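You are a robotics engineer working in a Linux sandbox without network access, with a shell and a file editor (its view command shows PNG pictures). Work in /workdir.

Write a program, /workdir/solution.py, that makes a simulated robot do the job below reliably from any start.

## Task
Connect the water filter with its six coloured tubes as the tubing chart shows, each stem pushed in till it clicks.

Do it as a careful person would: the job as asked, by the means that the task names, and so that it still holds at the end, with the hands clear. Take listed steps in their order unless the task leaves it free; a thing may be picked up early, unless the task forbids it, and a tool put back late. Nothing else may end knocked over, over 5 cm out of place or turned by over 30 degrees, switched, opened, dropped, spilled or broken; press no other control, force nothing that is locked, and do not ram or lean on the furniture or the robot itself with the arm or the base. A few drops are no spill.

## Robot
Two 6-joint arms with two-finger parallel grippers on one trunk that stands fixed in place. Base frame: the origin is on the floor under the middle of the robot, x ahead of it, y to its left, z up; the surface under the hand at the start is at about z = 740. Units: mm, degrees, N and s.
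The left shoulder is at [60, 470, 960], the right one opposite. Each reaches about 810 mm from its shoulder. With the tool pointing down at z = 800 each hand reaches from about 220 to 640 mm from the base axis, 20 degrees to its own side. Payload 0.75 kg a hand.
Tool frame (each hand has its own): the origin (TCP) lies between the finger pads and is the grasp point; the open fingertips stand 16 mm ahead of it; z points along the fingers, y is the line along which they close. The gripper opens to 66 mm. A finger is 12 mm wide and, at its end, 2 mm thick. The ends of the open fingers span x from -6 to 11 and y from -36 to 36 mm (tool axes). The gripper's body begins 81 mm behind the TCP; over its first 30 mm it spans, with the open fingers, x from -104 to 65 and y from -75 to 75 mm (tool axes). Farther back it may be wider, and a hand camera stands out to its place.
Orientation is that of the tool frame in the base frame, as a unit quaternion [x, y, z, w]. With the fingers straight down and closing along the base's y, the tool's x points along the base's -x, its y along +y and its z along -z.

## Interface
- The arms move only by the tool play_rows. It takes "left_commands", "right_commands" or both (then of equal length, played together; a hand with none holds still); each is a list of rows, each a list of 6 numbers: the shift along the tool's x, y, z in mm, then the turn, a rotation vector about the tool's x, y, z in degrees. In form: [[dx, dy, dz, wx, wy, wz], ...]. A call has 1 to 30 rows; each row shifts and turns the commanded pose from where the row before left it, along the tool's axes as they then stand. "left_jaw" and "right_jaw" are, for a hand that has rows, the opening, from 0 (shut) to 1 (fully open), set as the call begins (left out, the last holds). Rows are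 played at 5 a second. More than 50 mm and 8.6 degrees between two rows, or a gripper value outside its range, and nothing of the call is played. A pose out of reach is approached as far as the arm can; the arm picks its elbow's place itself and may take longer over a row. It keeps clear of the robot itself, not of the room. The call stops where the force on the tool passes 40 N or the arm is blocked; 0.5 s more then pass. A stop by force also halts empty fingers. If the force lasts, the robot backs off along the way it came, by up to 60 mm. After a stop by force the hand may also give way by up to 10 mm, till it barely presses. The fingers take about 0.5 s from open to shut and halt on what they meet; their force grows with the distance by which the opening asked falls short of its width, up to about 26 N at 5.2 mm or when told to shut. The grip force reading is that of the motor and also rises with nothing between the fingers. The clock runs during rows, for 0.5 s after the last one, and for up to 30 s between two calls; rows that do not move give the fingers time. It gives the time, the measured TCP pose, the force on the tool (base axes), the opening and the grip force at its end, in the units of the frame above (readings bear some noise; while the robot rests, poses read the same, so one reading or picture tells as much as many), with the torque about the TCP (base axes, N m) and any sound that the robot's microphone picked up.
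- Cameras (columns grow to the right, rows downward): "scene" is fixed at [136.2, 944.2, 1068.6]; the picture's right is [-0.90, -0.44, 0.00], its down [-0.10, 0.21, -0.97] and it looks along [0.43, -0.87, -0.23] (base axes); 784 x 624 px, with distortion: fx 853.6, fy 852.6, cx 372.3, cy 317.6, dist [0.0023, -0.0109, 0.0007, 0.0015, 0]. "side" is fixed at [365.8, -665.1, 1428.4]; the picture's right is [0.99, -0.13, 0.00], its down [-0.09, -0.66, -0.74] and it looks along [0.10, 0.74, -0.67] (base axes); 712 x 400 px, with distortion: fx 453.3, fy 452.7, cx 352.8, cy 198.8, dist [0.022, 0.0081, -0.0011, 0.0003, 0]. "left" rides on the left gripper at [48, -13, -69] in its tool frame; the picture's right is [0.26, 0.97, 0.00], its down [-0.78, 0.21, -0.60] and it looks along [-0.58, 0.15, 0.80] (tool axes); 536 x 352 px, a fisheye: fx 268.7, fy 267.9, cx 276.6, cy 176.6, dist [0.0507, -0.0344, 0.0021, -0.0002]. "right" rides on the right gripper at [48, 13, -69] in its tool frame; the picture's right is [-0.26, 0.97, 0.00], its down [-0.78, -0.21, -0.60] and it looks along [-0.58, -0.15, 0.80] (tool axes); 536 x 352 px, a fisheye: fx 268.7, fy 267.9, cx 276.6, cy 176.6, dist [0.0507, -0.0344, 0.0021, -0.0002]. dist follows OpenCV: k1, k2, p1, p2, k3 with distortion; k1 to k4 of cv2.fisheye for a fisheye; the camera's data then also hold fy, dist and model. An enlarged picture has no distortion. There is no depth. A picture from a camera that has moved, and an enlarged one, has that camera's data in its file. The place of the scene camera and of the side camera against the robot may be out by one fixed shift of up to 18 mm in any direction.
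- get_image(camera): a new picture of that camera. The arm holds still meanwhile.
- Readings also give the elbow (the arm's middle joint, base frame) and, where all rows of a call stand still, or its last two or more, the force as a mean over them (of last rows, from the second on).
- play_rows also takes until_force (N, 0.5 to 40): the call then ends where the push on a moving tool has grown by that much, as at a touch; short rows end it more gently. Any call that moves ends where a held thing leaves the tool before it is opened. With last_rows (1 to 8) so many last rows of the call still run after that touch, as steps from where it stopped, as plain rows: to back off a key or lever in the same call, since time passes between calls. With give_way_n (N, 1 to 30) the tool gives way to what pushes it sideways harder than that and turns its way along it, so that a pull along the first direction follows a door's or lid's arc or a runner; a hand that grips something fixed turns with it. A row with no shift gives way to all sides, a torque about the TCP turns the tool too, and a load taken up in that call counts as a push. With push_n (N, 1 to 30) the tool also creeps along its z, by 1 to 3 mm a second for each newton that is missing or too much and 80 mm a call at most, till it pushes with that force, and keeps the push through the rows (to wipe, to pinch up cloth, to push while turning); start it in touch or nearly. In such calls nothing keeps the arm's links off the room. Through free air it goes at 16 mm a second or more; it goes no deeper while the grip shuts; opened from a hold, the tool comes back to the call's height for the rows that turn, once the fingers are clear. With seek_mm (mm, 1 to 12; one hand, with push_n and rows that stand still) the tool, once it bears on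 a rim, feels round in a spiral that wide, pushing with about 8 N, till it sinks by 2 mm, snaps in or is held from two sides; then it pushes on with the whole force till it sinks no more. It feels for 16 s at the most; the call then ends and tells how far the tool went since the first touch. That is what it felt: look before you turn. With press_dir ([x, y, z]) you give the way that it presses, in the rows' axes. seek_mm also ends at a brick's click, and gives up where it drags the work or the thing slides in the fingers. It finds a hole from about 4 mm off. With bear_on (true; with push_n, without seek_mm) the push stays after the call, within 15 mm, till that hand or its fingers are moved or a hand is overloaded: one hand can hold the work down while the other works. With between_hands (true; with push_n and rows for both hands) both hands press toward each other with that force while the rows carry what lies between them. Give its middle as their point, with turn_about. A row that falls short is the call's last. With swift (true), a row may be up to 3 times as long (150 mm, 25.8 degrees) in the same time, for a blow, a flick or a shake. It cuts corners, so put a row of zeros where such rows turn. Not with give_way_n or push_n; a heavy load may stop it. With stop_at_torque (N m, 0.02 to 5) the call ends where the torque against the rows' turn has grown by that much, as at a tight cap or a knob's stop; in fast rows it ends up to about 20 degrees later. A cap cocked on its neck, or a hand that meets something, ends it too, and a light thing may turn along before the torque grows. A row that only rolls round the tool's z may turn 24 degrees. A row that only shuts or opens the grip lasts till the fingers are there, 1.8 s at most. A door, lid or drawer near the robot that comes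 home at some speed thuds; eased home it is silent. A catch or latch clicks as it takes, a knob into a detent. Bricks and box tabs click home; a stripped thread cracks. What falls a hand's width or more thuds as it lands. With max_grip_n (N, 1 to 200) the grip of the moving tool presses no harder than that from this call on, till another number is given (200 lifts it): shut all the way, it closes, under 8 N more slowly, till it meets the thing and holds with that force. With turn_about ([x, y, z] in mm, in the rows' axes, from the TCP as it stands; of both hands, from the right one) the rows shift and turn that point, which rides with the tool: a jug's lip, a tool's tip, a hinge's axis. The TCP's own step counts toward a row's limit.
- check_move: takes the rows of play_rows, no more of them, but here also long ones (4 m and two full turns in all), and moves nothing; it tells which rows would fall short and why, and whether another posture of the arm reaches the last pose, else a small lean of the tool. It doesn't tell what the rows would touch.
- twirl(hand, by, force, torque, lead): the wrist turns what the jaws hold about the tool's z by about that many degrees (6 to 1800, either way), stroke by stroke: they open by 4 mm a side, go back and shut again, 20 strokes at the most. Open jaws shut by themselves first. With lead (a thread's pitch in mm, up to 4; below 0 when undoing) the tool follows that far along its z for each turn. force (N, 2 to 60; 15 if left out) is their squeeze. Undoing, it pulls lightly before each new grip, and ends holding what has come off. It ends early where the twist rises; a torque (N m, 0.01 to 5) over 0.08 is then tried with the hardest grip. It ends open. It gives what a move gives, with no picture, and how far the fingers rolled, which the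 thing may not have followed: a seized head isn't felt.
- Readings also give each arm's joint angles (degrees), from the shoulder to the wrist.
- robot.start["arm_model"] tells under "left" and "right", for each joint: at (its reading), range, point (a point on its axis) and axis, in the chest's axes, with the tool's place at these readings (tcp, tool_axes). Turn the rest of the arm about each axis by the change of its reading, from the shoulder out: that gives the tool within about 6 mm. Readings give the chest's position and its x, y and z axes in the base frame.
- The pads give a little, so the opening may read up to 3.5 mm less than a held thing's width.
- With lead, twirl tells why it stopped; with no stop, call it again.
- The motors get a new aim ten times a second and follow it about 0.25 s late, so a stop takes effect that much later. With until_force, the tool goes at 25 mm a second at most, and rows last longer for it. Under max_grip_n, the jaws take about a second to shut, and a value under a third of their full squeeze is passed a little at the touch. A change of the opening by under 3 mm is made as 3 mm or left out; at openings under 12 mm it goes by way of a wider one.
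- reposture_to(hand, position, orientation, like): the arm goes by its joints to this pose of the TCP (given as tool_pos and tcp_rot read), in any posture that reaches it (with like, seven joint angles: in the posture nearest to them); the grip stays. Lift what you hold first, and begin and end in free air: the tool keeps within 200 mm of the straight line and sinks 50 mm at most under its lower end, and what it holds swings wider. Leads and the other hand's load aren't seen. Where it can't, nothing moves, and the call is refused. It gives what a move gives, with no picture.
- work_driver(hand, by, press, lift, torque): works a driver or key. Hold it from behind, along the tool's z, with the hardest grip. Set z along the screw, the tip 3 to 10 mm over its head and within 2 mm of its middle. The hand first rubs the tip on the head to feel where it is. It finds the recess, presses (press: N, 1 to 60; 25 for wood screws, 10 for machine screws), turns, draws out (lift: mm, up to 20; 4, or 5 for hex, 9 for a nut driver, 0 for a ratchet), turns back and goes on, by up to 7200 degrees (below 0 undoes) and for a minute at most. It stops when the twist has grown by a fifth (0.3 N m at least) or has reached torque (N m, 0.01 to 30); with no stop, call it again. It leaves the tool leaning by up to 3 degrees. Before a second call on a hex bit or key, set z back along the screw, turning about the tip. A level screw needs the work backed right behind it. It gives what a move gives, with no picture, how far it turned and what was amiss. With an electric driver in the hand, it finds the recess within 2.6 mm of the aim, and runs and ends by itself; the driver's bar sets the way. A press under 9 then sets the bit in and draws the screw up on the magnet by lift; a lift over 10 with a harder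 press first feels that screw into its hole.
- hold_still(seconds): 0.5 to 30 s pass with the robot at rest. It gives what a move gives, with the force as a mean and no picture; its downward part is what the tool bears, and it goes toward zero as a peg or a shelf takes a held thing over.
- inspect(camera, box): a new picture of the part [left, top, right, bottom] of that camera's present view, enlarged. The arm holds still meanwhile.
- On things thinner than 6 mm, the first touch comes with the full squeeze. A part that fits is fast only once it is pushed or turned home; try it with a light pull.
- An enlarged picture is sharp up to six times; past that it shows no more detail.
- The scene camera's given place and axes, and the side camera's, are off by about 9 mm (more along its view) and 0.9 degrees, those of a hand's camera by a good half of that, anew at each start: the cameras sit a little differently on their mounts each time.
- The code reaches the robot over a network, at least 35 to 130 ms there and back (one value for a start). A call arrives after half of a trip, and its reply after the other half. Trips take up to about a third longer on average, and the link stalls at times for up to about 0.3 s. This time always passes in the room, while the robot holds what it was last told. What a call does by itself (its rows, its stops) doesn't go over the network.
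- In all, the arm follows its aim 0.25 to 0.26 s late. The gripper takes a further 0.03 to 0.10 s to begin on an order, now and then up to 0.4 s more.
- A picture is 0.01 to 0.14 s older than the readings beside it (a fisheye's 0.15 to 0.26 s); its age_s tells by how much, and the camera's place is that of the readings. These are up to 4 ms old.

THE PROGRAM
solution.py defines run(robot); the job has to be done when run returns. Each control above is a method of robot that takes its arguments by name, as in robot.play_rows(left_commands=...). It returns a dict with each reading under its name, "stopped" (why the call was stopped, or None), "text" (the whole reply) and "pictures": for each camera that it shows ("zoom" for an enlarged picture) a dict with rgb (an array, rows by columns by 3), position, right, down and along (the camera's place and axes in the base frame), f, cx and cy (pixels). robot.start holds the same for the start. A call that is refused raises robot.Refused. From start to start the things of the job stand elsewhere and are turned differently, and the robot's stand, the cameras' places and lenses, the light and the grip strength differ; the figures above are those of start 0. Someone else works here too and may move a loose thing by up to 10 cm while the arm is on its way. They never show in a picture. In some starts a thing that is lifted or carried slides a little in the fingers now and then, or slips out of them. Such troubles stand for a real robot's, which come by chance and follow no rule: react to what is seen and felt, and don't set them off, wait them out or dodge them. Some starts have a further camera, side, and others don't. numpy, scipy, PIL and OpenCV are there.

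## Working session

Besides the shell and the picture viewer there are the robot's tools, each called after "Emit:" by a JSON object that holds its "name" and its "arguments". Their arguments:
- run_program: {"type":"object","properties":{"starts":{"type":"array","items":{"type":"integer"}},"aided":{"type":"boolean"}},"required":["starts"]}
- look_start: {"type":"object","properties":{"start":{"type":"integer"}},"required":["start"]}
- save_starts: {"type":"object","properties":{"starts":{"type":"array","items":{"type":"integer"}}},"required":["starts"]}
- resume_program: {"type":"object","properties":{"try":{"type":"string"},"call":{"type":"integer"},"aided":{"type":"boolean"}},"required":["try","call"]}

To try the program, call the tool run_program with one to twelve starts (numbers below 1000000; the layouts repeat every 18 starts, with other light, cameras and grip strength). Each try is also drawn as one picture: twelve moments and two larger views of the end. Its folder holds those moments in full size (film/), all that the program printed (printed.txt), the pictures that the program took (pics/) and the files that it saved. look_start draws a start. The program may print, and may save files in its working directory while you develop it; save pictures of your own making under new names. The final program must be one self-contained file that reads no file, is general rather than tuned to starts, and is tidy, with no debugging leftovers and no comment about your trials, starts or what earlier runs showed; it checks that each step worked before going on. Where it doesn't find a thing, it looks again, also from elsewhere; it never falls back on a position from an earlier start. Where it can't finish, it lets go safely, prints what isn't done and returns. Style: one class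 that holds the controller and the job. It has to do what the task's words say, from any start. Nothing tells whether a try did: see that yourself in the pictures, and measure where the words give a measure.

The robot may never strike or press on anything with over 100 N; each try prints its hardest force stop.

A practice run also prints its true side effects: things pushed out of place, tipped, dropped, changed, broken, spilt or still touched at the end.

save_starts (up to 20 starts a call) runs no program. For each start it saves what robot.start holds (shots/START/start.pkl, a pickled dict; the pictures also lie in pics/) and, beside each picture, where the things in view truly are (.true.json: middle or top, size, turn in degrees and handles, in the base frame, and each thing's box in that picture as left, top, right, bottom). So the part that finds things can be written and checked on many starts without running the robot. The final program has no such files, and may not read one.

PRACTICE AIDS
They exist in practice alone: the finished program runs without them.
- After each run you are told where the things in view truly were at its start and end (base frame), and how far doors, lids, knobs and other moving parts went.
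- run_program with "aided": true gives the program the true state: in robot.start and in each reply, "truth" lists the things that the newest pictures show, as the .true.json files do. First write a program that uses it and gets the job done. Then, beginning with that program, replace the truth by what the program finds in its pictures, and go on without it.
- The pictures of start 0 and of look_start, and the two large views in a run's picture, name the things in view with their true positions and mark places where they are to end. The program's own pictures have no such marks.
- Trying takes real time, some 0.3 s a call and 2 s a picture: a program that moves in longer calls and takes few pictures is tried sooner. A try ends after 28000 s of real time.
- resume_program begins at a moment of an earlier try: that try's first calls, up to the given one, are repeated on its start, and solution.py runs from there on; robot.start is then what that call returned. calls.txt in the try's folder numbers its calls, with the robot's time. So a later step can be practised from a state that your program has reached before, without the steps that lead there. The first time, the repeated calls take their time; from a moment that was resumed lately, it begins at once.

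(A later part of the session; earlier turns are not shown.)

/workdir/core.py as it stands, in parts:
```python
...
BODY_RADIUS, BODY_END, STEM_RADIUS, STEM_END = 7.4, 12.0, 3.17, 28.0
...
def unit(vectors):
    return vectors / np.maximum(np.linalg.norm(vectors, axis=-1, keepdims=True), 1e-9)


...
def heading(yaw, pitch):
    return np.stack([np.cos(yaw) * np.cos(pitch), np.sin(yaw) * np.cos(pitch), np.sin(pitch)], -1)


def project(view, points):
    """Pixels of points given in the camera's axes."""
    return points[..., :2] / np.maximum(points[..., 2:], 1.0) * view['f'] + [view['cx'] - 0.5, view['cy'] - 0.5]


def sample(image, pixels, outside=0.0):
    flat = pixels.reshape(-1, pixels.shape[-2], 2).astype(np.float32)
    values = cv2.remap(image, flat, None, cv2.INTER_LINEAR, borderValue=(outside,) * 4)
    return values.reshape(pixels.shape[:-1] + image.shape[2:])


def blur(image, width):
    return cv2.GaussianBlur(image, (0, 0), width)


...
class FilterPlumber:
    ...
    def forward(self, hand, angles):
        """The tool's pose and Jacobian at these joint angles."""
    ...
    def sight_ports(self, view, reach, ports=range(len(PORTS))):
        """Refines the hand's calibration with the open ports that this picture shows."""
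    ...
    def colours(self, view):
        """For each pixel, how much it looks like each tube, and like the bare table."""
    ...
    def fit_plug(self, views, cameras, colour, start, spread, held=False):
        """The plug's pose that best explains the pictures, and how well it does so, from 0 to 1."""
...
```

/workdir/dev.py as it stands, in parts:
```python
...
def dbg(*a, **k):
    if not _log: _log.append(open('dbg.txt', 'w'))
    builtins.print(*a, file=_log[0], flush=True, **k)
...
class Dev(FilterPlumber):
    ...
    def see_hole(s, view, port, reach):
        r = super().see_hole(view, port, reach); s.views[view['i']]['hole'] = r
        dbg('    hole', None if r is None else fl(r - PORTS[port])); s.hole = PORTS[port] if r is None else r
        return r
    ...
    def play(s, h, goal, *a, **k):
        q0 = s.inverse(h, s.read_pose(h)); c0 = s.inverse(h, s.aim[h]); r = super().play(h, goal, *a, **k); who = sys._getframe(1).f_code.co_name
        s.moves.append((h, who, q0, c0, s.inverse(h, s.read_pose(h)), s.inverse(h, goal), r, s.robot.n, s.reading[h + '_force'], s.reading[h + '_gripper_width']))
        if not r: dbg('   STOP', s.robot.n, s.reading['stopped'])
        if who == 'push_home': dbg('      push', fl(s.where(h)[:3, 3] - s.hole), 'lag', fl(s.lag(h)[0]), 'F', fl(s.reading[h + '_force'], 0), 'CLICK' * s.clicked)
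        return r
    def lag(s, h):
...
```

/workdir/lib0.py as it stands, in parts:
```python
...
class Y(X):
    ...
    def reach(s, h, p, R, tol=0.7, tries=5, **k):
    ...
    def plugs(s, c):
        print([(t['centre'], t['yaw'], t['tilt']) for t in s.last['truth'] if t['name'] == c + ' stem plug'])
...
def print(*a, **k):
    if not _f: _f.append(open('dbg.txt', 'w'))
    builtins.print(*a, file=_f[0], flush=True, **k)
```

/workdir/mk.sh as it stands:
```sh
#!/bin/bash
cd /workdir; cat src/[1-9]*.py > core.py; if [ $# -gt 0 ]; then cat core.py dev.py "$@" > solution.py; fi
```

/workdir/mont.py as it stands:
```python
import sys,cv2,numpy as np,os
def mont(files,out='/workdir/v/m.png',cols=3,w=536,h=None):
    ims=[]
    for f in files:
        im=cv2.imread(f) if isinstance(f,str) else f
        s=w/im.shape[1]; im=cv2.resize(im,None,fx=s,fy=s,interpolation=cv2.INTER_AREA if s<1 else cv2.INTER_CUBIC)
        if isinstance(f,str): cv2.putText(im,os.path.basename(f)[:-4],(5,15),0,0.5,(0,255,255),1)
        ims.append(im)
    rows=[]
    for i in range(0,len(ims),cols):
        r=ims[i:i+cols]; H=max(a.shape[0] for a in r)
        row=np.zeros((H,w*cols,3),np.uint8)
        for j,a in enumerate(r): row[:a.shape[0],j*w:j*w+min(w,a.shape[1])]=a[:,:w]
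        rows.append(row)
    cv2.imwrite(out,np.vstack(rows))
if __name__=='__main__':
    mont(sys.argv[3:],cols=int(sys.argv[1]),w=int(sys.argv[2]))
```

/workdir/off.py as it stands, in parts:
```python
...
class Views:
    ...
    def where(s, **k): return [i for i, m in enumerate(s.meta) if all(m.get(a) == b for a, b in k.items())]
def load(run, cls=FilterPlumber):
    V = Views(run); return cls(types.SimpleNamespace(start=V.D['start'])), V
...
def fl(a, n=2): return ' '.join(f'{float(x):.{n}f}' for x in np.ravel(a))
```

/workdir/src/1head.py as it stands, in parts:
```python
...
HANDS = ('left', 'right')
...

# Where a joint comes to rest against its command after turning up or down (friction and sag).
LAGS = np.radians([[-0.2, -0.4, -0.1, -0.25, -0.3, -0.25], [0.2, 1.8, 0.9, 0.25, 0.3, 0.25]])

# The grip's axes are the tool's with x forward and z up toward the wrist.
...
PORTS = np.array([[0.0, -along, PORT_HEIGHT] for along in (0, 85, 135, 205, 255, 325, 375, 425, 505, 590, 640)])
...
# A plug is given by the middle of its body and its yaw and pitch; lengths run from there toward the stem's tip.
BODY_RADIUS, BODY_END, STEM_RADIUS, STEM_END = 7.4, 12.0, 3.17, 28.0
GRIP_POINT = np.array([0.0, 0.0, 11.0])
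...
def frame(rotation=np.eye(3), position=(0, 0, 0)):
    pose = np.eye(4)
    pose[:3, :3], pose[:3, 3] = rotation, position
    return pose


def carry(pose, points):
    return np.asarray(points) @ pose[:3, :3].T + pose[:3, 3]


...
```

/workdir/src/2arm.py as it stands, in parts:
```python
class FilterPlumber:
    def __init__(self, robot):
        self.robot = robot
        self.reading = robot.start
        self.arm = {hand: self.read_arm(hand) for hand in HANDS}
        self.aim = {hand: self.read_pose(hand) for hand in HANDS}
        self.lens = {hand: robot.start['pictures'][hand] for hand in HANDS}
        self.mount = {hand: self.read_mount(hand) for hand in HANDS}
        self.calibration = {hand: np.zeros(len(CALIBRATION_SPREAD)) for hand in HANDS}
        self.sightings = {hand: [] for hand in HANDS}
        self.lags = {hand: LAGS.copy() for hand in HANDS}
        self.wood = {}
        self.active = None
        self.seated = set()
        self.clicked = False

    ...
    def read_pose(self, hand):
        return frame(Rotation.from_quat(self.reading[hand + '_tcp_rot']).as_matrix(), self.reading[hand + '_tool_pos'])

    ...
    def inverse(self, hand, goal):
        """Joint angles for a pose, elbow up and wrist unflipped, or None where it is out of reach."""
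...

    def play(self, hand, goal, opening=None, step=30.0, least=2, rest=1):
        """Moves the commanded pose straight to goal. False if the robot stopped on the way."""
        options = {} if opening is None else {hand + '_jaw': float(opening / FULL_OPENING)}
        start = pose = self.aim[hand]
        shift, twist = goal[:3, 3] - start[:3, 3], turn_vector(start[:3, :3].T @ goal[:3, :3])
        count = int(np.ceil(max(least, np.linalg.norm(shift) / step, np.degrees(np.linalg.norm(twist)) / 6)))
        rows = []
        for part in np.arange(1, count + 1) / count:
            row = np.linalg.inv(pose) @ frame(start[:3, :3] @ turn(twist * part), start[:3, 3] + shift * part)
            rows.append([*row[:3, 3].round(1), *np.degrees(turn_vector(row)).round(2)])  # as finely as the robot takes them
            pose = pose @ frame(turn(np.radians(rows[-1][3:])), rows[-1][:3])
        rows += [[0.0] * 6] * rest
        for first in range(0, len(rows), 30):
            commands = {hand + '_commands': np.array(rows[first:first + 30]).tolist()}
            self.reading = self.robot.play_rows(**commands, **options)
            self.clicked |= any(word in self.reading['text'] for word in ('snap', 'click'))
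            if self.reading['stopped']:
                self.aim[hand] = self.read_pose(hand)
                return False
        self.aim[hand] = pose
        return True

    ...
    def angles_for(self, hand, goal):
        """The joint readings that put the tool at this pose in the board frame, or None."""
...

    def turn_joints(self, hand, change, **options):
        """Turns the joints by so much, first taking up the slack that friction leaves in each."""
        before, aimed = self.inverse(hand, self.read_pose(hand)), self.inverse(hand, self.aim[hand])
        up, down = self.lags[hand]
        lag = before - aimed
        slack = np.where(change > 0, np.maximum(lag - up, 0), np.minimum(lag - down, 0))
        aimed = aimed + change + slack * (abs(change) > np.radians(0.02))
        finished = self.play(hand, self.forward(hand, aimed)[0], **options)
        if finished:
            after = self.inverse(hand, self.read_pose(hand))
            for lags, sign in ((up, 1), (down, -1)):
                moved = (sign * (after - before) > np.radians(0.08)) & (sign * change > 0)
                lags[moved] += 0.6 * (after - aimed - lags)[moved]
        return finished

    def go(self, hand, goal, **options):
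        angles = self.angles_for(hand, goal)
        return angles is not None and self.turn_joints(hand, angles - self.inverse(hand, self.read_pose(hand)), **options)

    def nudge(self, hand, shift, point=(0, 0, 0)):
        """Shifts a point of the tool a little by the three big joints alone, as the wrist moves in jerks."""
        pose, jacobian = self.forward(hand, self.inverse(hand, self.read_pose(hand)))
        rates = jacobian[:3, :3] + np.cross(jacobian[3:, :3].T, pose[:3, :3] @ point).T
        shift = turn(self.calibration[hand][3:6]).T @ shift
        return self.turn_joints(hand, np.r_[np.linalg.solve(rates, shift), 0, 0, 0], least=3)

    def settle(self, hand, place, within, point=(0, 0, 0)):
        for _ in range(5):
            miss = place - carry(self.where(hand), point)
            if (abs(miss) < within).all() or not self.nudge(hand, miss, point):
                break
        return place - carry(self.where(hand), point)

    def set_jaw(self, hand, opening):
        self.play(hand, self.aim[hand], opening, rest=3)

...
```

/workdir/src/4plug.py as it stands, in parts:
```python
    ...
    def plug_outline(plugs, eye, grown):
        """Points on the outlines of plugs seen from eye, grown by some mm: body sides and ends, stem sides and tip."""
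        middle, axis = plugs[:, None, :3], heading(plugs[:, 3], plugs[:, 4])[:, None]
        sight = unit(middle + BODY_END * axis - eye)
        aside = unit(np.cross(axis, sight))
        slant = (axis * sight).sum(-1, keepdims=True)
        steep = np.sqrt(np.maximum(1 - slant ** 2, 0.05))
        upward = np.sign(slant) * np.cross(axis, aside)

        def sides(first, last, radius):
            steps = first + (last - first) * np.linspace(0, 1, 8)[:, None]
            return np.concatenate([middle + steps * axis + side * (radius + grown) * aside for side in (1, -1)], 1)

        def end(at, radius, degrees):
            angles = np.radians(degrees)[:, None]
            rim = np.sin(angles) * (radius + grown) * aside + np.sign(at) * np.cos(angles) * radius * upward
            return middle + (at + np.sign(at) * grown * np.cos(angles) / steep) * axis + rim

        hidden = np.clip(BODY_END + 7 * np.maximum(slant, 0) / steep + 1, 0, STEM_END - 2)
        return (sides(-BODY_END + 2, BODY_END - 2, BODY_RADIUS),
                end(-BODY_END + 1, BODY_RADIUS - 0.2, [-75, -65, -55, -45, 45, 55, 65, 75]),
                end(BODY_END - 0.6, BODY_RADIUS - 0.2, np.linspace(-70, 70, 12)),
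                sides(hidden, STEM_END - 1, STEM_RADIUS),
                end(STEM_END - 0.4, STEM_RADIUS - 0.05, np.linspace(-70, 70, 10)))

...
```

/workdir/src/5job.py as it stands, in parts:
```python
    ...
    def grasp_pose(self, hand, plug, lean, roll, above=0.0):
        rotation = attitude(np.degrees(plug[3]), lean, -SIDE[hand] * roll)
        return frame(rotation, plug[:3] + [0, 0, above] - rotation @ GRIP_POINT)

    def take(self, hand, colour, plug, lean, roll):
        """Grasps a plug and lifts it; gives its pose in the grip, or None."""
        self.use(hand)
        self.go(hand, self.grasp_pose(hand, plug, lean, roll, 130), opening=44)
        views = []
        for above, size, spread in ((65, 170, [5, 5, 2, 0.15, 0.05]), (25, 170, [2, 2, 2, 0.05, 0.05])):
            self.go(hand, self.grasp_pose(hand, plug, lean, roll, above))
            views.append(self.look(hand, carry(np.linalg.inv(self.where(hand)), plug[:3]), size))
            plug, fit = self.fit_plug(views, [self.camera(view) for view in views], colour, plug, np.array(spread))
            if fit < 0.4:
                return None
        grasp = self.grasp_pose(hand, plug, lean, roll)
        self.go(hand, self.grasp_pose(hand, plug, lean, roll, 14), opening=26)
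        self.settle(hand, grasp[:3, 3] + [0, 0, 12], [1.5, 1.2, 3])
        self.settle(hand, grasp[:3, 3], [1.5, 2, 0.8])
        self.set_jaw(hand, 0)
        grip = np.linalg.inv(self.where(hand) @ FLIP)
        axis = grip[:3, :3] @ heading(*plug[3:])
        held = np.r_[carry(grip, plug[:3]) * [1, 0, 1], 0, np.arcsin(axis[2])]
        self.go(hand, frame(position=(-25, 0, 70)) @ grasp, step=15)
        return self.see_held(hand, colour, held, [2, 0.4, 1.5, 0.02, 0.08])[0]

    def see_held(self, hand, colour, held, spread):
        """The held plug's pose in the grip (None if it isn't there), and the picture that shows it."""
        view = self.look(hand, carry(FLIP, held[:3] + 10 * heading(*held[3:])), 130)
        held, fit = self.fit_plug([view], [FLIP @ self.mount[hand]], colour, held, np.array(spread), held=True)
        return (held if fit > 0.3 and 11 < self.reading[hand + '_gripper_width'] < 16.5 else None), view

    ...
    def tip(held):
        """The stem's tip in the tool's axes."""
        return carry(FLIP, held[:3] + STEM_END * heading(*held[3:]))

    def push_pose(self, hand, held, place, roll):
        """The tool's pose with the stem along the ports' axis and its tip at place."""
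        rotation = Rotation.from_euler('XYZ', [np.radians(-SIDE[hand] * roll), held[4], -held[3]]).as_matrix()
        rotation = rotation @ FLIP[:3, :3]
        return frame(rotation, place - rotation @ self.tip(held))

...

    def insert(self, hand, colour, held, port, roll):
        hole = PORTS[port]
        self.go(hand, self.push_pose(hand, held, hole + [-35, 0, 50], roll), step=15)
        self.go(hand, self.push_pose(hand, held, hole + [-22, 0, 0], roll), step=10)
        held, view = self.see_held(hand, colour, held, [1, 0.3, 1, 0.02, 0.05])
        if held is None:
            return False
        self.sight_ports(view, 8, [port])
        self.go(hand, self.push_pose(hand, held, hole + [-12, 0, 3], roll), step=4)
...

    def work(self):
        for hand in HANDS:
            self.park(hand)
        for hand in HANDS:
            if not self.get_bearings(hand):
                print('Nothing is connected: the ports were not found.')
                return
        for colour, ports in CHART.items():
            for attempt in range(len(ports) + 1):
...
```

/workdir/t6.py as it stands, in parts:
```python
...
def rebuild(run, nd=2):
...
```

```bash
cd /workdir && cat runs/016_start0/dbg.txt
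```

```text
posture -380 15 14 122 -8 30 21
 cart 6/1 y -0.8 -0.5 -0.6 -0.5 -0.4 -0.5 -0.4 | z -3.1 -3.0 -3.5 -4.2 -3.8 -3.4 -4.0 | x -4.2 -4.3 -4.3 -4.4 -4.8 -4.6 -4.9
 cart 6/1 y -0.2 0.2 0.4 0.1 -0.5 -0.7 -0.6 | z -3.4 -3.5 -3.7 -3.4 -3.9 -4.2 -4.5 | x -4.4 -4.8 -4.8 -5.2 -4.9 -4.8 -4.7
 big 6/1 y -0.6 0.1 -0.3 -0.2 0.2 -0.1 -0.4 | z -3.3 -3.9 -3.4 -3.6 -3.5 -3.7 -4.1 | x -6.3 -5.6 -4.8 -5.3 -5.3 -4.6 -5.1
 big 6/1 y -1.2 -1.2 -0.7 -0.8 -0.4 -0.5 -0.8 | z -3.3 -3.8 -3.6 -3.9 -4.7 -3.7 -4.5 | x -3.7 -4.9 -4.1 -5.0 -5.9 -4.6 -5.4
 big 6/3 y -0.5 -0.9 -0.4 -0.2 -1.2 -1.0 -0.7 | z -3.2 -4.3 -3.6 -3.4 -4.1 -4.1 -4.4 | x -4.7 -5.8 -5.0 -4.9 -5.7 -5.4 -5.7
 big 6/3 y -0.2 -0.8 -0.2 -0.0 0.6 0.1 -1.4 | z -3.4 -3.6 -4.2 -3.6 -4.6 -4.3 -4.4 | x -4.5 -5.7 -5.0 -4.1 -4.9 -4.6 -5.1
 big 3/1 y -0.3 -0.2 -0.6 -0.7 0.0 -0.9 -0.1 | z -3.6 -3.5 -3.3 -4.0 -3.8 -3.6 -3.5 | x -5.0 -4.5 -5.2 -5.5 -4.7 -5.4 -5.0
 big 3/1 y 0.0 -0.0 -0.2 0.4 -0.2 0.0 0.3 | z -3.7 -3.4 -3.3 -3.1 -3.9 -3.8 -3.9 | x -5.1 -4.7 -5.7 -5.1 -5.7 -5.0 -4.9
 big 10/2 y -0.3 -0.1 -1.3 -0.8 -0.4 -1.2 -0.4 | z -3.3 -3.8 -4.7 -4.1 -4.4 -4.5 -4.5 | x -6.3 -4.7 -6.3 -5.3 -5.6 -5.4 -5.7
 big 10/2 y -0.8 -0.4 -0.8 -0.2 -0.7 0.4 -0.8 | z -4.0 -4.1 -4.6 -4.2 -4.2 -4.3 -4.3 | x -4.7 -5.0 -5.4 -5.2 -5.4 -5.0 -5.6
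posture -215 38 25 103 -14 41 47
 cart 6/1 y -1.7 -2.4 -1.5 -2.0 -1.4 -1.7 -2.0 | z -4.7 -4.1 -5.0 -4.9 -5.3 -5.3 -5.8 | x -4.3 -4.5 -4.8 -4.3 -4.4 -4.0 -4.5
 cart 6/1 y -2.2 -2.1 -1.5 -1.7 -1.5 -1.7 -2.0 | z -5.1 -4.4 -5.6 -5.3 -5.3 -5.3 -5.7 | x -4.8 -4.4 -4.3 -4.4 -4.6 -4.8 -4.8
 big 6/1 y -3.2 -3.1 -1.7 -2.8 -2.9 -2.8 -1.3 | z -5.2 -4.8 -4.7 -5.2 -5.6 -5.7 -5.6 | x -5.1 -4.4 -4.3 -4.7 -5.3 -4.5 -4.8
 big 6/1 y -2.3 -2.9 -2.3 -1.9 -1.4 -2.6 -2.2 | z -4.2 -5.0 -5.3 -4.5 -5.5 -5.6 -5.5 | x -4.4 -4.7 -5.7 -4.2 -4.4 -6.5 -4.6
 big 6/3 y -1.4 -2.0 -1.7 -0.5 -1.8 -1.3 -1.2 | z -4.4 -4.7 -4.5 -4.9 -5.1 -5.0 -5.1 | x -4.7 -4.1 -4.7 -5.1 -4.6 -4.8 -5.3
 big 6/3 y -2.0 -2.6 -2.4 -2.4 -2.1 -1.8 -2.3 | z -4.8 -5.3 -5.1 -5.8 -5.0 -5.5 -5.3 | x -3.8 -4.9 -4.3 -5.7 -4.6 -4.2 -4.7
 big 3/1 y -2.0 -1.3 -2.8 -1.6 -1.5 -2.6 -1.8 | z -5.1 -4.7 -4.6 -4.1 -4.8 -5.0 -5.1 | x -4.7 -4.3 -4.2 -4.2 -4.1 -4.5 -4.6
 big 3/1 y -2.8 -2.2 -3.2 -2.2 -2.0 -1.9 -1.5 | z -4.9 -5.1 -5.1 -4.8 -4.9 -4.2 -4.9 | x -4.3 -4.4 -4.2 -4.1 -3.5 -4.7 -4.5
 big 10/2 y -1.5 -1.6 -3.1 -2.1 -2.5 -2.6 -2.1 | z -5.7 -5.9 -5.5 -5.4 -6.1 -5.6 -5.4 | x -5.6 -5.4 -3.9 -5.3 -5.8 -4.9 -5.4
 big 10/2 y -2.2 -2.7 -2.2 -1.9 -1.7 -1.6 -2.3 | z -4.8 -6.0 -5.0 -6.0 -6.3 -5.9 -5.5 | x -4.9 -5.6 -3.8 -5.1 -5.3 -5.0 -5.3
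posture -20 51 42 73 -3 44 55
 cart 6/1 y -3.3 -3.1 -2.1 -2.5 -2.9 -2.8 -2.5 | z -7.3 -7.8 -7.8 -7.9 -8.1 -8.5 -8.3 | x -4.0 -3.6 -3.9 -3.9 -4.4 -4.0 -4.0
 cart 6/1 y -2.9 -3.1 -2.3 -2.7 -2.6 -2.1 -2.6 | z -7.7 -8.2 -7.7 -7.8 -8.6 -8.3 -8.4 | x -3.5 -3.0 -3.4 -3.8 -3.5 -3.8 -4.2
 big 6/1 y -2.4 -3.2 -1.9 -2.7 -2.8 -2.4 -2.9 | z -7.9 -8.4 -7.5 -7.8 -8.0 -8.3 -8.9 | x -4.6 -5.0 -3.8 -4.2 -4.7 -4.2 -4.8
 big 6/1 y -2.6 -3.5 -4.3 -3.2 -3.0 -2.7 -2.3 | z -7.3 -8.1 -7.9 -8.6 -8.7 -8.9 -8.7 | x -4.2 -5.0 -4.9 -5.3 -4.7 -4.2 -4.1
 big 6/3 y -2.4 -3.0 -2.5 -2.5 -2.8 -2.7 -3.1 | z -7.3 -8.6 -7.9 -7.8 -8.9 -8.3 -8.3 | x -4.6 -4.3 -4.1 -3.2 -5.4 -4.2 -4.5
 big 6/3 y -3.5 -3.2 -2.5 -2.3 -3.4 -1.9 -3.2 | z -7.6 -7.9 -7.7 -8.7 -8.5 -7.8 -8.7 | x -4.0 -4.6 -4.3 -4.1 -4.9 -3.7 -4.9
 big 3/1 y -3.1 -3.0 -2.5 -2.3 -3.2 -2.0 -2.3 | z -7.9 -7.6 -7.6 -7.4 -7.6 -7.4 -6.7 | x -4.2 -4.0 -3.8 -4.2 -4.3 -4.1 -4.1
 big 3/1 y -3.7 -3.0 -3.0 -2.8 -2.8 -2.6 -3.0 | z -7.9 -7.6 -7.4 -7.4 -7.7 -7.3 -7.2 | x -4.7 -4.2 -3.7 -5.2 -3.8 -4.1 -4.5
 big 10/2 y -2.6 -2.3 -3.1 -2.6 -2.8 -3.0 -1.8 | z -8.4 -7.3 -8.5 -8.7 -9.3 -9.2 -8.4 | x -3.8 -4.4 -4.9 -5.0 -4.4 -4.5 -3.8
 big 10/2 y -3.8 -3.2 -2.4 -3.4 -2.9 -2.0 -2.4 | z -8.2 -8.2 -8.2 -8.6 -9.0 -9.0 -9.4 | x -4.4 -4.8 -5.0 -4.3 -5.5 -3.9 -5.3
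```

```bash
cd /workdir && cat show.py t5.py && python3 - <<'EOF'
from off import *
c, V = load('runs/013_start0')
for t in ('take', 'see_held'):
    print(t, [(i, V.meta[i]['fits'][0]['colour'][:3], round(float(V.meta[i]['fits'][0]['fit']), 2)) for i in V.where(tag=t) if 'fits' in V.meta[i]][:40])
EOF
```

```text
# show.py run cols width view...
from off import *
import sys
run, cols, w = sys.argv[1], int(sys.argv[2]), int(sys.argv[3]); j, V = load(run if '/' in run else glob.glob('runs/' + run + '*')[0]); ims = []
for a in sys.argv[4:]:
    v = V[int(a)]; im = bgr(v); h = v['hand']; j.calibration[h] = v['cal']; j.mount[h] = v['mount']
    for f in v.get('fits', []):
        cam = f['camera']; dots(im, project(v, carry(np.linalg.inv(cam), np.concatenate(j.plug_outline(f['plug'][None], cam[:3, 3], 0), 1))), (255, 0, 255) if f['fit'] > .45 or f['held'] else (255, 255, 0), 1)
    if v.get('hole') is not None:
        t = np.linspace(0, 6.28, 40)
        for r in (8.5, 4): dots(im, j.pixels(v, v['hole'] + r * np.c_[0 * t, np.cos(t), np.sin(t)]))
    cv2.putText(im, f"{a} {v['tag']} " + ' '.join(f"{f['fit']:.2f}" for f in v.get('fits', [])[:5]), (5, 20), 0, .6, (0, 255, 255), 2); ims.append(im)
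mont(ims, cols=cols, w=w)
from off import *
import sys
j, V = load('runs/013_start0')
def tr(t, c): return [(x['centre'], x['yaw'], x['tilt']) for x in t or [] if x['name'] == c + ' stem plug' and x['centre'][2] > 770]
for i, m in enumerate(V.meta):
    if m['tag'] == 'see_held' and (i + 1 == len(V) or V.meta[i + 1]['tag'] != 'see_held' or V.meta[i - 2]['tag'] != 'see_held'):
        f = m['fits'][0]; h = m['hand']; j.calibration[h] = m['cal']; T = j.true_pose(h, m['read'], m['jacobian']) @ FLIP
        d = T[:3, :3] @ heading(*f['plug'][3:]); c = carry(T, f['plug'][:3] + 8 * heading(*f['plug'][3:]))
        print(i, f['colour'], fl(c, 1), 'yaw', fl(np.degrees(np.arctan2(d[1], d[0])), 1), 'pitch', fl(np.degrees(np.arcsin(d[2])), 1), tr(m['truth'], f['colour']))
for n0, n1, c in ((340, 347, 'blue'), (402, 411, 'blue'), (672, 678, 'black'), (818, 824, 'green')):
    for n in range(n0, n1): print(n + 1, c, tr(V.D['calls'][n][2].get('truth'), c))
take [(23, 'yel', 0.77), (24, 'yel', 0.77), (58, 'yel', 0.79), (59, 'yel', 0.75), (67, 'blu', 0.76), (68, 'blu', 0.73), (84, 'blu', 0.61), (85, 'blu', 0.63), (96, 'blu', 0.57), (97, 'blu', 0.57), (100, 'bla', 0.68), (101, 'bla', 0.65), (136, 'bla', 0.47), (137, 'bla', 0.45), (148, 'bla', 0.56), (149, 'bla', 0.48), (157, 'gre', 0.73), (158, 'gre', 0.66), (175, 'whi', 0.71), (176, 'whi', 0.65), (187, 'whi', 0.63), (188, 'whi', 0.59), (200, 'red', 0.3), (202, 'red', 0.28), (204, 'red', 0.29)]
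see_held [(25, 'yel', 0.59), (26, 'yel', 0.49), (27, 'yel', 0.53), (28, 'yel', 0.56), (29, 'yel', 0.57), (30, 'yel', 0.55), (31, 'yel', 0.53), (32, 'yel', 0.5), (33, 'yel', 0.53), (34, 'yel', 0.54), (35, 'yel', 0.55), (36, 'yel', 0.54), (37, 'yel', 0.48), (38, 'yel', 0.55), (39, 'yel', 0.55), (40, 'yel', 0.55), (41, 'yel', 0.54), (42, 'yel', 0.51), (43, 'yel', 0.54), (44, 'yel', 0.55), (45, 'yel', 0.56), (46, 'yel', 0.54), (47, 'yel', 0.5), (48, 'yel', 0.56), (49, 'yel', 0.55), (50, 'yel', 0.56), (51, 'yel', 0.55), (52, 'yel', 0.48), (53, 'yel', 0.56), (54, 'yel', 0.55), (55, 'yel', 0.56), (56, 'yel', 0.54), (60, 'yel', 0.6), (61, 'yel', 0.49), (62, 'yel', 0.51), (63, 'yel', 0.55), (64, 'yel', 0.57), (65, 'yel', 0.49), (69, 'blu', 0.51), (70, 'blu', 0.46)]
```

```bash
cd /workdir && python3 show.py 013 3 500 68 158 200 69 72 63
```

```text
(no output)
```

View /workdir/v/m.png

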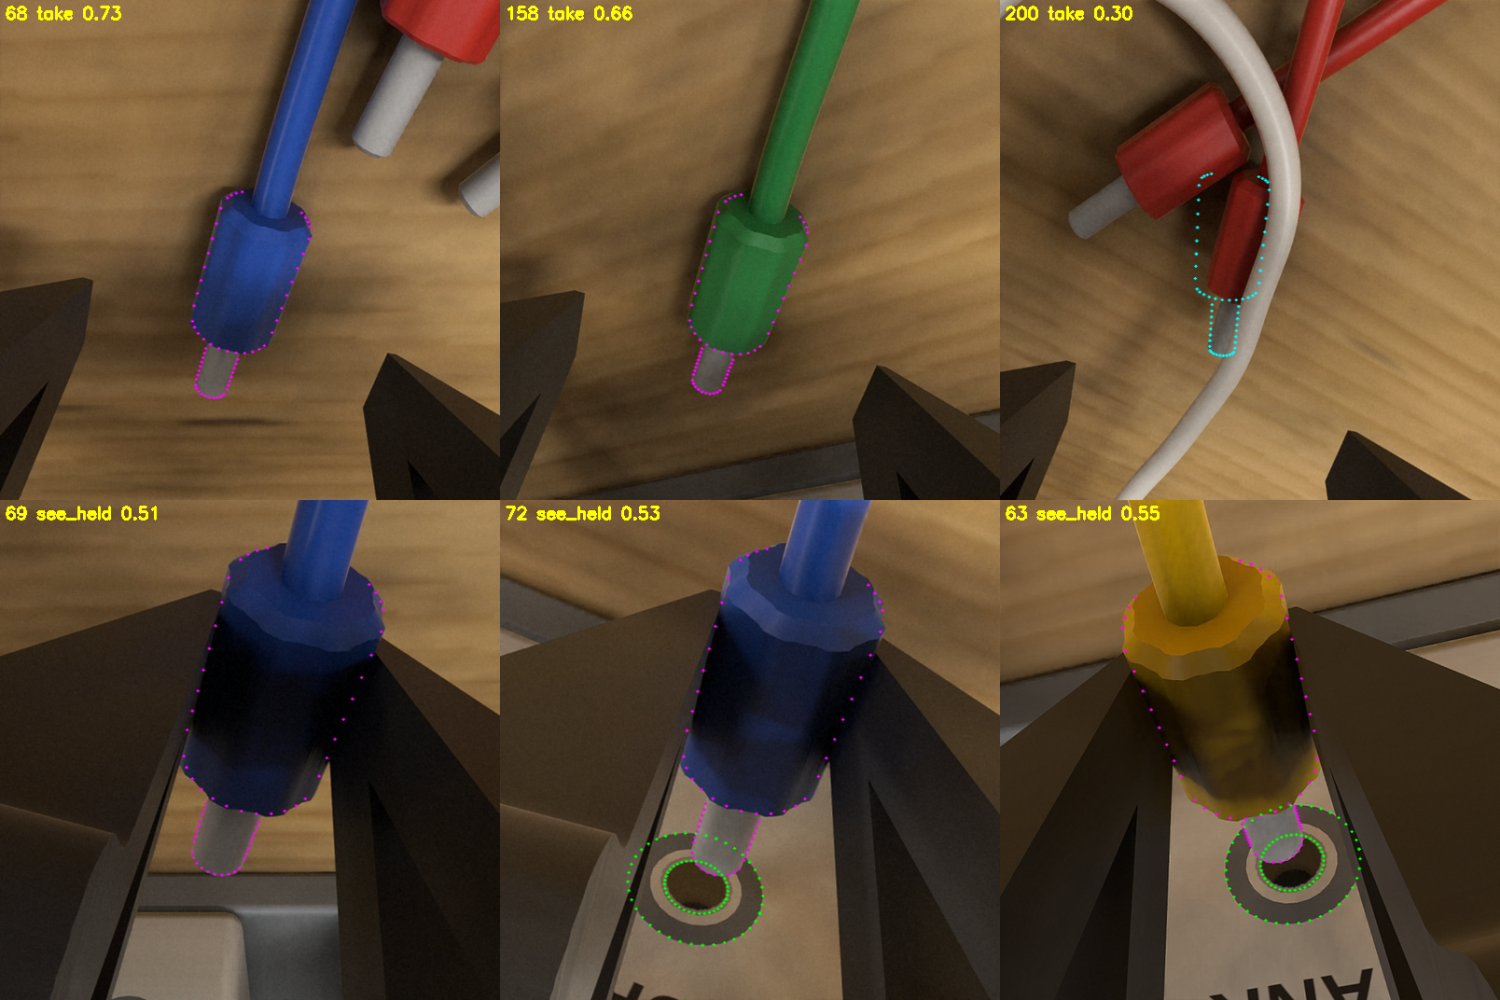

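```bash
cd /workdir && cat > t9.py <<'EOF'
from off import *
import core
from scipy.optimize import minimize
P = dict(rear=-11., rr=7.2, front=11.4, fr=7.2, tip=27.6, tr=3.12, br=7.4, sr=3.17)
class M(FilterPlumber):
    @staticmethod
    def plug_outline(plugs, eye, grown):
        middle, axis = plugs[:, None, :3], heading(plugs[:, 3], plugs[:, 4])[:, None]
        sight = unit(middle + BODY_END * axis - eye)
        aside = unit(np.cross(axis, sight))
        slant = (axis * sight).sum(-1, keepdims=True)
        steep = np.sqrt(np.maximum(1 - slant ** 2, 0.05))
        upward = np.sign(slant) * np.cross(axis, aside)
        def sides(first, last, radius):
            steps = first + (last - first) * np.linspace(0, 1, 8)[:, None]
            return np.concatenate([middle + steps * axis + side * (radius + grown) * aside for side in (1, -1)], 1)
        def end(at, radius, degrees):
            angles = np.radians(degrees)[:, None]
            rim = np.sin(angles) * (radius + grown) * aside + np.sign(at) * np.cos(angles) * radius * upward
            return middle + (at + np.sign(at) * grown * np.cos(angles) / steep) * axis + rim
        hidden = np.clip(BODY_END + 7 * np.maximum(slant, 0) / steep + 1, 0, STEM_END - 2)
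        return (sides(-BODY_END + 2, BODY_END - 2, P['br']), end(P['rear'], P['rr'], [-75, -65, -55, -45, 45, 55, 65, 75]),
                end(P['front'], P['fr'], np.linspace(-70, 70, 12)), sides(hidden, STEM_END - 1, P['sr']), end(P['tip'], P['tr'], np.linspace(-70, 70, 10)))
c, V = load('runs/013_start0', M)
def prep(i):
    v = V[i]; c.calibration[v['hand']] = v['cal']; c.mount[v['hand']] = v['mount']; c.wood[v['hand']] = v['wood']; c.colours(v); return v
# measure edge offsets per part: profile of the edge strength along the normal, with the pose fixed flat
for i in (23, 24, 58, 59, 67, 68, 100, 101, 157, 158, 175, 176):
    v = prep(i); f = v['fits'][0]; cam = f['camera']; st = f['plug'].copy(); st[2] = 7.3; st[4] = 0
    p, q = c.fit_plug([v], [cam], f['colour'], st, np.array([2, 2, 1e-3, .05, 1e-5]))
    pf, qf = c.fit_plug([v], [cam], f['colour'], st, np.array([2, 2, 2, .05, .1]))
    gs = np.arange(-1, 1.01, .05); eye = cam[:3, 3]; out = []
    L = blur(v['log'], .7)
    prof = [[sample(L, project(v, (part - eye) @ cam[:3, :3]))[0] for part in c.plug_outline(p[None], eye, g)] for g in gs]
    for k in range(5):
        a = np.array([x[k] for x in prof]); d = np.linalg.norm(np.diff(a, axis=0), axis=-1); d = (d / d.sum(0)).mean(1) ** 3
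        out.append(((gs[1:] - .025) * d).sum() / d.sum())
    sl = heading(*p[3:]) @ unit(p[:3] - eye)
    print(i, f['colour'], 'slant %.2f' % sl, 'flat %.2f free %.2f z %.1f pitch %.1f' % (q, qf, pf[2], np.degrees(pf[4])), 'side rear front stem tip', fl(out))
EOF
python3 t9.py
```

```text
23 yellow slant 0.42 flat 0.71 free 0.77 z 9.0 pitch -3.0 side rear front stem tip 0.12 -0.02 0.28 -0.04 -0.27
24 yellow slant 0.55 flat 0.67 free 0.74 z 8.2 pitch -2.1 side rear front stem tip 0.18 -0.15 0.24 -0.04 -0.18
58 yellow slant 0.49 flat 0.73 free 0.79 z 9.3 pitch -2.4 side rear front stem tip 0.07 0.05 0.27 -0.10 -0.15
59 yellow slant 0.60 flat 0.66 free 0.74 z 8.8 pitch -2.0 side rear front stem tip 0.13 -0.06 0.30 -0.07 -0.14
67 blue slant 0.38 flat 0.67 free 0.76 z 8.9 pitch -3.5 side rear front stem tip 0.24 0.29 0.40 -0.01 -0.29
68 blue slant 0.52 flat 0.61 free 0.68 z 8.4 pitch -2.5 side rear front stem tip 0.37 0.09 0.40 -0.01 -0.09
100 black slant 0.47 flat 0.63 free 0.68 z 8.5 pitch -2.8 side rear front stem tip 0.09 0.18 0.22 -0.06 -0.34
101 black slant 0.61 flat 0.51 free 0.60 z 7.7 pitch -2.4 side rear front stem tip 0.08 -0.00 0.20 -0.08 -0.27
157 green slant 0.41 flat 0.65 free 0.73 z 9.0 pitch -3.3 side rear front stem tip 0.11 0.17 0.35 -0.09 -0.24
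158 green slant 0.58 flat 0.48 free 0.59 z 8.1 pitch -2.5 side rear front stem tip 0.20 0.01 0.24 -0.10 -0.29
175 white slant 0.40 flat 0.58 free 0.70 z 10.6 pitch -4.6 side rear front stem tip 0.34 0.21 0.50 -0.07 -0.18
176 white slant 0.52 flat 0.46 free 0.61 z 9.5 pitch -3.5 side rear front stem tip 0.39 0.20 0.41 -0.05 -0.22
```

```bash
cd /workdir && cat > t10.py <<'EOF'
exec(open('t9.py').read().split('# measure')[0])
ids = (23, 24, 58, 59, 67, 68, 100, 101, 157, 158, 175, 176); vs = [prep(i) for i in ids]
P.update(br=7.5, rear=-11.1, rr=7.3, front=11.7, fr=7.25, tip=27.4, tr=3.1, sr=3.12)
def offs(v, cam, p):
    gs = np.arange(-.7, .71, .05); eye = cam[:3, 3]; out = []
    L = blur(v['log'], .7)
    prof = [[sample(L, project(v, (part - eye) @ cam[:3, :3]))[0] for part in c.plug_outline(p[None], eye, g)] for g in gs]
    for k in range(5):
        a = np.array([x[k] for x in prof]); d = np.linalg.norm(np.diff(a, axis=0), axis=-1); d = (d / d.sum(0)).mean(1) ** 3
        out.append(((gs[1:] - .025) * d).sum() / d.sum())
    return out
for trial in (dict(), dict(tip=27.2), dict(front=11.9, tip=27.4), dict(front=11.7, rear=-11.4), dict(front=11.7, rear=-10.8)):
    P.update(trial); R = []
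    for v in vs:
        f = v['fits'][0]; cam = f['camera']; st = f['plug'].copy(); st[4] = 0
        pf, qf = c.fit_plug([v], [cam], f['colour'], st, np.array([3, 3, 4, .05, .2]))
        R.append([qf, pf[2], np.degrees(pf[4]), *offs(v, cam, pf)])
    R = np.array(R); print(trial, 'mean', fl(R.mean(0)), '| pitch', fl(R[:, 2], 1), '| z', fl(R[:, 1], 1))
EOF
python3 t10.py
```

```text
{} mean 0.70 7.21 -0.89 0.10 0.08 -0.01 0.02 0.07 | pitch -0.7 -0.1 -0.5 -0.6 -1.0 -0.3 -0.2 -0.3 -1.0 -1.1 -2.4 -2.4 | z 7.2 6.5 7.4 7.4 6.9 6.8 6.8 6.1 7.2 6.7 9.0 8.5
{'tip': 27.2} mean 0.70 7.14 -0.26 0.11 0.07 -0.01 0.02 0.08 | pitch 0.1 0.4 0.6 -0.1 -0.5 0.2 0.3 0.1 -0.2 -0.5 -1.8 -1.7 | z 7.3 6.4 7.3 7.3 7.3 6.7 6.6 5.9 7.1 6.7 9.0 8.1
{'front': 11.9, 'tip': 27.4} mean 0.69 6.72 -0.28 0.13 0.05 -0.04 0.03 0.09 | pitch 0.3 0.1 0.3 -0.3 -0.3 0.5 0.4 0.3 -0.1 -0.6 -1.7 -2.4 | z 6.6 6.2 6.9 7.0 6.7 6.1 6.1 5.3 6.6 6.3 8.3 8.4
{'front': 11.7, 'rear': -11.4} mean 0.69 6.56 -0.84 0.14 0.03 -0.04 0.04 0.08 | pitch -0.3 0.0 -0.6 -0.7 -1.0 -0.4 -0.0 0.1 -0.8 -1.1 -2.6 -2.7 | z 6.2 5.9 6.7 6.9 6.5 6.4 5.7 5.2 6.4 6.2 8.2 8.3
{'front': 11.7, 'rear': -10.8} mean 0.70 7.77 -0.95 0.07 0.13 0.02 0.01 0.07 | pitch -1.2 0.1 -0.5 -0.4 -1.0 -0.4 -0.7 -0.4 -0.9 -1.2 -2.6 -2.3 | z 8.2 6.9 8.1 7.7 7.1 7.5 7.5 6.7 7.3 7.4 9.8 8.9
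```

```bash
cd /workdir && cat > t11.py <<'EOF'
from t6 import *
import sys
for run in sys.argv[1:]:
    o, V = rebuild(run); c, _ = load(run); last = {}; R = []
    for a in o:
        p = last.get(a['h']); last[a['h']] = a
        if p is None or not a['sync'] or np.linalg.norm(a['F']) > 19: continue
        pose, J = c.forward(a['h'], np.radians(a['q']))
        R.append(np.r_[a['q'] - p['q'], a['q'] - a['qc'], -J[2, 1], -J[2, 2], a['h'] == 'left'])
    R = np.array(R); print(run)
    for left in (0, 1):
      for j in range(6):
        s = ''
        for sg in (1, -1):
            m = (sg * R[:, j] > .6) & (R[:, 14] == left)
            if m.sum() < 4: continue
            if j in (1, 2):
                A = np.c_[np.ones(m.sum()), (R[m, 11 + j] - (450 if j == 1 else 280)) / 100]; b = np.linalg.lstsq(A, R[m, 6 + j], rcond=None)[0]; s += f' | {sg:+d} n{m.sum()} {fl(b)} sd {np.std(A @ b - R[m, 6 + j]):.2f}'
            else: s += f' | {sg:+d} n{m.sum()} {R[m, 6 + j].mean():.2f} sd {R[m, 6 + j].std():.2f}'
        print(' L' if left else ' R', j, s)
EOF
python3 t11.py runs/013_start0 runs/012_start100 runs/012_start101 2>&1 | tail -45
```

```text
runs/013_start0
 R 0  | +1 n20 -0.13 sd 0.09 | -1 n28 0.14 sd 0.12
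 R 1  | +1 n61 0.17 0.13 sd 0.15 | -1 n36 2.45 0.47 sd 0.14
 R 2  | +1 n55 -0.07 0.17 sd 0.22 | -1 n55 0.66 0.01 sd 0.21
 R 3  | +1 n26 -0.06 sd 0.26 | -1 n25 0.21 sd 0.25
 R 4  | +1 n34 -0.01 sd 0.24 | -1 n36 0.09 sd 0.28
 R 5  | +1 n42 -0.07 sd 0.25 | -1 n27 0.12 sd 0.41
 L 0  | +1 n23 -0.18 sd 0.14 | -1 n25 0.22 sd 0.13
 L 1  | +1 n51 0.24 0.14 sd 0.13 | -1 n25 2.15 0.45 sd 0.36
 L 2  | +1 n35 -0.05 0.23 sd 0.22 | -1 n42 0.72 -0.05 sd 0.29
 L 3  | +1 n25 -0.10 sd 0.24 | -1 n22 0.21 sd 0.24
 L 4  | +1 n27 -0.16 sd 0.25 | -1 n34 0.18 sd 0.31
 L 5  | +1 n36 -0.16 sd 0.26 | -1 n28 0.22 sd 0.28
Traceback (most recent call last):
  File "/workdir/t11.py", line 4, in <module>
    o, V = rebuild(run); c, _ = load(run); last = {}; R = []
           ~~~~~~~^^^^^
  File "/workdir/t6.py", line 16, in rebuild
    q = c.inverse(h, c.read_pose(h)); qc = c.inverse(h, aim[h])
                     ~~~~~~~~~~~^^^
  File "/workdir/core.py", line 127, in read_pose
    return frame(Rotation.from_quat(self.reading[hand + '_tcp_rot']).as_matrix(), self.reading[hand + '_tool_pos'])
                                    ~~~~~~~~~~~~^^^^^^^^^^^^^^^^^^^
KeyError: 'left_tcp_rot'
```

```bash
cd /workdir && python3 - <<'EOF'
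import re
s = open('src/1head.py').read()
s = s.replace('''# Where a joint comes to rest against its command after turning up or down (friction and sag).
LAGS = np.radians([[-0.2, -0.4, -0.1, -0.25, -0.3, -0.25], [0.2, 1.8, 0.9, 0.25, 0.3, 0.25]])
''', '''# Degrees by which a joint rests off its command after turning up or down, and their growth per mm of reach.
LAGS = np.array([[-0.17, -0.4, -0.05, -0.1, -0.1, -0.1], [0.17, 0.28, 0.68, 0.2, 0.15, 0.2]])
LAG_GROWTH = np.array([[0, 0.00135, 0, 0, 0, 0], [0, 0.0046, 0, 0, 0, 0]])
STIFFNESS = np.array([1900, 1900, 6300, 1700, 3200, 300])  # N mm per degree
''')
s = s.replace('7.4, 12.0, 3.17, 28.0', '7.5, 12.0, 3.12, 28.0')
s = s.replace("        self.lags = {hand: LAGS.copy() for hand in HANDS}\n", "        self.rising = {hand: np.ones(6, bool) for hand in HANDS}\n        self.extra_lag = {hand: np.zeros(6) for hand in HANDS}\n")
open('src/1head.py', 'w').write(s)
s = open('src/4plug.py').read()
s = s.replace("end(-BODY_END + 1, BODY_RADIUS - 0.2,", "end(-BODY_END + 0.9, BODY_RADIUS - 0.2,").replace("end(BODY_END - 0.6, BODY_RADIUS - 0.2,", "end(BODY_END - 0.3, BODY_RADIUS - 0.25,").replace("end(STEM_END - 0.4, STEM_RADIUS - 0.05,", "end(STEM_END - 0.8, STEM_RADIUS,")
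open('src/4plug.py', 'w').write(s)
s = open('src/2arm.py').read()
a = s.index('    def turn_joints(self'); b = s.index('    def set_jaw(self')
s = s[:a] + '''    def go(self, hand, goal, push=None, **options):
        """Moves the tool to a pose in the board frame, allowing for the joints' lag and for a push at the grip."""
        angles = self.angles_for(hand, goal)
        if angles is None:
            return False
        change = np.degrees(angles - self.inverse(hand, self.read_pose(hand)))
        if push is None:
            self.rising[hand] = np.where(abs(change) > 0.25, change > 0, self.rising[hand])
        pose, jacobian = self.forward(hand, angles)
        lag = np.where(self.rising[hand], *(LAGS + LAG_GROWTH * abs(jacobian[2, 1]))) + self.extra_lag[hand]
        if push is not None:
            lag -= np.r_[push, np.cross(pose[:3, :3] @ GRIP_POINT, push)] @ jacobian / STIFFNESS
        finished = self.play(hand, self.forward(hand, angles - np.radians(lag))[0], **options)
        if finished and push is None:
            miss = np.degrees(self.inverse(hand, self.read_pose(hand)) - angles)
            self.extra_lag[hand] = np.clip(self.extra_lag[hand] + 0.45 * miss, -1, 1)
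        return finished

    def relax(self, hand, opening=None):
        """Commands the pose that the hand has, so that it neither pushes nor pulls."""
        angles = self.inverse(hand, self.read_pose(hand))
        lag = (LAGS + LAG_GROWTH * abs(self.forward(hand, angles)[1][2, 1])).mean(0)
        self.play(hand, self.forward(hand, angles - np.radians(lag))[0], opening)

''' + s[b:]
open('src/2arm.py', 'w').write(s)
s = open('src/5job.py').read()
s = s.replace('''        grasp = self.grasp_pose(hand, plug, lean, roll)
        self.go(hand, self.grasp_pose(hand, plug, lean, roll, 14), opening=26)
        self.settle(hand, grasp[:3, 3] + [0, 0, 12], [1.5, 1.2, 3])
        self.settle(hand, grasp[:3, 3], [1.5, 2, 0.8])
''', '''        grasp = self.grasp_pose(hand, plug, lean, roll)
        for above in (18, 12, 6, 0):
            self.go(hand, self.grasp_pose(hand, plug, lean, roll, above), opening=26, least=1)
''')
a = s.index('    def insert(self'); b = s.index('    def work(self')
s = s[:a] + '''    def tip_at(self, hand, held):
        return carry(self.where(hand), self.tip(held))

    def insert(self, hand, colour, held, port, roll):
        hole = PORTS[port]
        self.go(hand, self.push_pose(hand, held, hole + [-50, 0, 45], roll), step=15)
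        self.go(hand, self.push_pose(hand, held, hole + [-36, 0, 3], roll), step=10)
        self.clicked = False
        for attempt, offset in enumerate(self.offsets()):
            for gap in (28, 21, 15, 9, 4, -1, -5)[1 if attempt else 0:]:
                self.go(hand, self.push_pose(hand, held, hole + [-gap, *offset], roll), least=1,
                        push=np.zeros(3) if gap < 0 else None)
                self.trace(hand, held, hole, gap)
                if gap in (28, 9, 15 * (attempt == 0)):
                    held, view = self.see_held(hand, colour, held, [1, 0.3, 1, 0.02, 0.08])
                    if held is None:
                        return False
                    if gap > 9:
                        self.sight_ports(view, 8, [port])
                    seen = self.see_hole(view, port, 4)
                    hole = hole if seen is None else seen
            if self.tip_at(hand, held)[0] > 3 and self.ready(attempt):
                return self.push_home(hand, held, roll)
            self.go(hand, frame(position=(-12, 0, 0)) @ self.where(hand))
            self.go(hand, self.push_pose(hand, held, hole + [-28, 0, 0], roll))
        return False

    def push_home(self, hand, held, roll):
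        start, force, trim = self.where(hand), 0.0, np.zeros(3)
        line = carry(start, GRIP_POINT)
        place = line
        for _ in range(24):
            finished = self.go(hand, frame(position=[place[0] - line[0] + 2, 0, 0] + trim) @ start,
                               push=np.array([force, 0, 0]), least=1)
            before, place = place, carry(self.where(hand), GRIP_POINT)
            self.trace(hand, held, None, force, place - line)
            if self.clicked or not finished:
                break
            force = max(0.0, force + 1.5 * (2 - (place - before)[0]))
            trim = np.clip(trim + 0.6 * (line - place) * [0, 1, 1], -6, 6)
        return self.clicked

    def let_go(self, hand):
        self.relax(hand)
        self.set_jaw(hand, 26)
        pose = self.where(hand)
        self.go(hand, pose @ frame(position=(0, 0, -30)), step=10)
        self.go(hand, frame(position=(-30, 0, 70)) @ self.where(hand))

''' + s[b:]
open('src/5job.py', 'w').write(s)
s = open('dev.py').read()
a = s.index('    def nudge(s'); b = s.index('    def play(s')
s = s[:a] + '''    def trace(s, h, held, hole, gap, off=None):
        t = s.tip_at(h, held) - s.hole
        if off is not None: dbg(f'      push {gap:.0f} tip {fl(t)} grip {fl(off)} lag {fl(s.lag(h)[0])} F {fl(s.reading[h + "_force"], 0)} w {s.reading[h + "_gripper_width"]}', 'CLICK' * s.clicked)
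        elif gap < 5: dbg(f'     gap {gap} tip {fl(t)} F {fl(s.reading[h + "_force"], 0)}')
''' + s[b:]
s = s.replace("        if who == 'push_home': dbg('      push', fl(s.where(h)[:3, 3] - s.hole), 'lag', fl(s.lag(h)[0]), 'F', fl(s.reading[h + '_force'], 0), 'CLICK' * s.clicked)\n", '')
open('dev.py', 'w').write(s)
EOF
cat > e4.py <<'EOF'
class Exp(Dev):
    rng = np.random.default_rng(5)
    def offsets(s): return [s.rng.uniform(-1.3, 1.3, 2) for _ in range(4)] + [(0, 0), (0, .7), (0, -.7), (0, 0), (0, 1.4), (0, -1.4)]
    def ready(s, attempt): return attempt >= 4
EOF
./mk.sh e4.py
```

```text
(no output)
```

Emit:
{"name": "run_program", "arguments": {"starts": [0], "aided": true}}

```text
start 0: the program ran to its end; ended at 11 s after 10 calls; force stops 0; side effects: none; picture: runs/017_start0/film.png
truly, at the start (base frame, mm): red tube middle [316.0, 342.0, 746.0]; red stem plug middle [403.0, 299.0, 748.0], turned -134.0 degrees; red stem plug middle [390.0, 277.0, 748.0], turned -114.0 degrees; white tube middle [353.0, 393.0, 744.0]; white stem plug middle [422.0, 472.0, 747.0], turned -61.0 degrees; white stem plug middle [457.0, 405.0, 747.0], turned -64.0 degrees; green tube middle [376.0, 125.0, 744.0]; green stem plug middle [475.0, 94.0, 747.0], turned -127.0 degrees; green stem plug middle [434.0, 39.0, 747.0], turned -127.0 degrees; blue tube middle [318.0, 249.0, 744.0]; blue stem plug middle [436.0, 248.0, 747.0], turned -107.0 degrees; blue stem plug middle [416.0, 183.0, 747.0], turned -107.0 degrees; black tube middle [372.0, -50.0, 744.0]; black stem plug middle [467.0, -9.0, 747.0], turned -86.0 degrees; black stem plug middle [472.0, -77.0, 747.0], turned -86.0 degrees; yellow tube middle [370.0, -295.0, 752.0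]
truly, at the end (base frame, mm): red tube middle [316.0, 342.0, 746.0]; red stem plug middle [403.0, 299.0, 748.0], turned -134.0 degrees; red stem plug middle [390.0, 277.0, 748.0], turned -114.0 degrees; white tube middle [353.0, 393.0, 744.0]; white stem plug middle [422.0, 472.0, 747.0], turned -61.0 degrees; white stem plug middle [457.0, 405.0, 747.0], turned -64.0 degrees; green tube middle [376.0, 125.0, 744.0]; green stem plug middle [475.0, 94.0, 747.0], turned -127.0 degrees; green stem plug middle [434.0, 39.0, 747.0], turned -127.0 degrees; blue tube middle [318.0, 249.0, 744.0]; blue stem plug middle [436.0, 248.0, 747.0], turned -107.0 degrees; blue stem plug middle [416.0, 183.0, 747.0], turned -107.0 degrees; black tube middle [372.0, -50.0, 744.0]; black stem plug middle [467.0, -9.0, 747.0], turned -86.0 degrees; black stem plug middle [472.0, -77.0, 747.0], turned -86.0 degrees; yellow tube middle [370.0, -295.0, 752.0]
EXC                           ~~~~~~~^^^^^^^^^^^^
  File "solution.py", line 217, in go
    self.rising[hand] = np.where(abs(change) > 0.25, change > 0, self.rising[hand])
                                                                 ^^^^^^^^^^^
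AttributeError: 'Exp' object has no attribute 'rising'

seated 0 missing [0, 1, 2, 3, 4, 5, 6, 7, 8, 9, 10]
```

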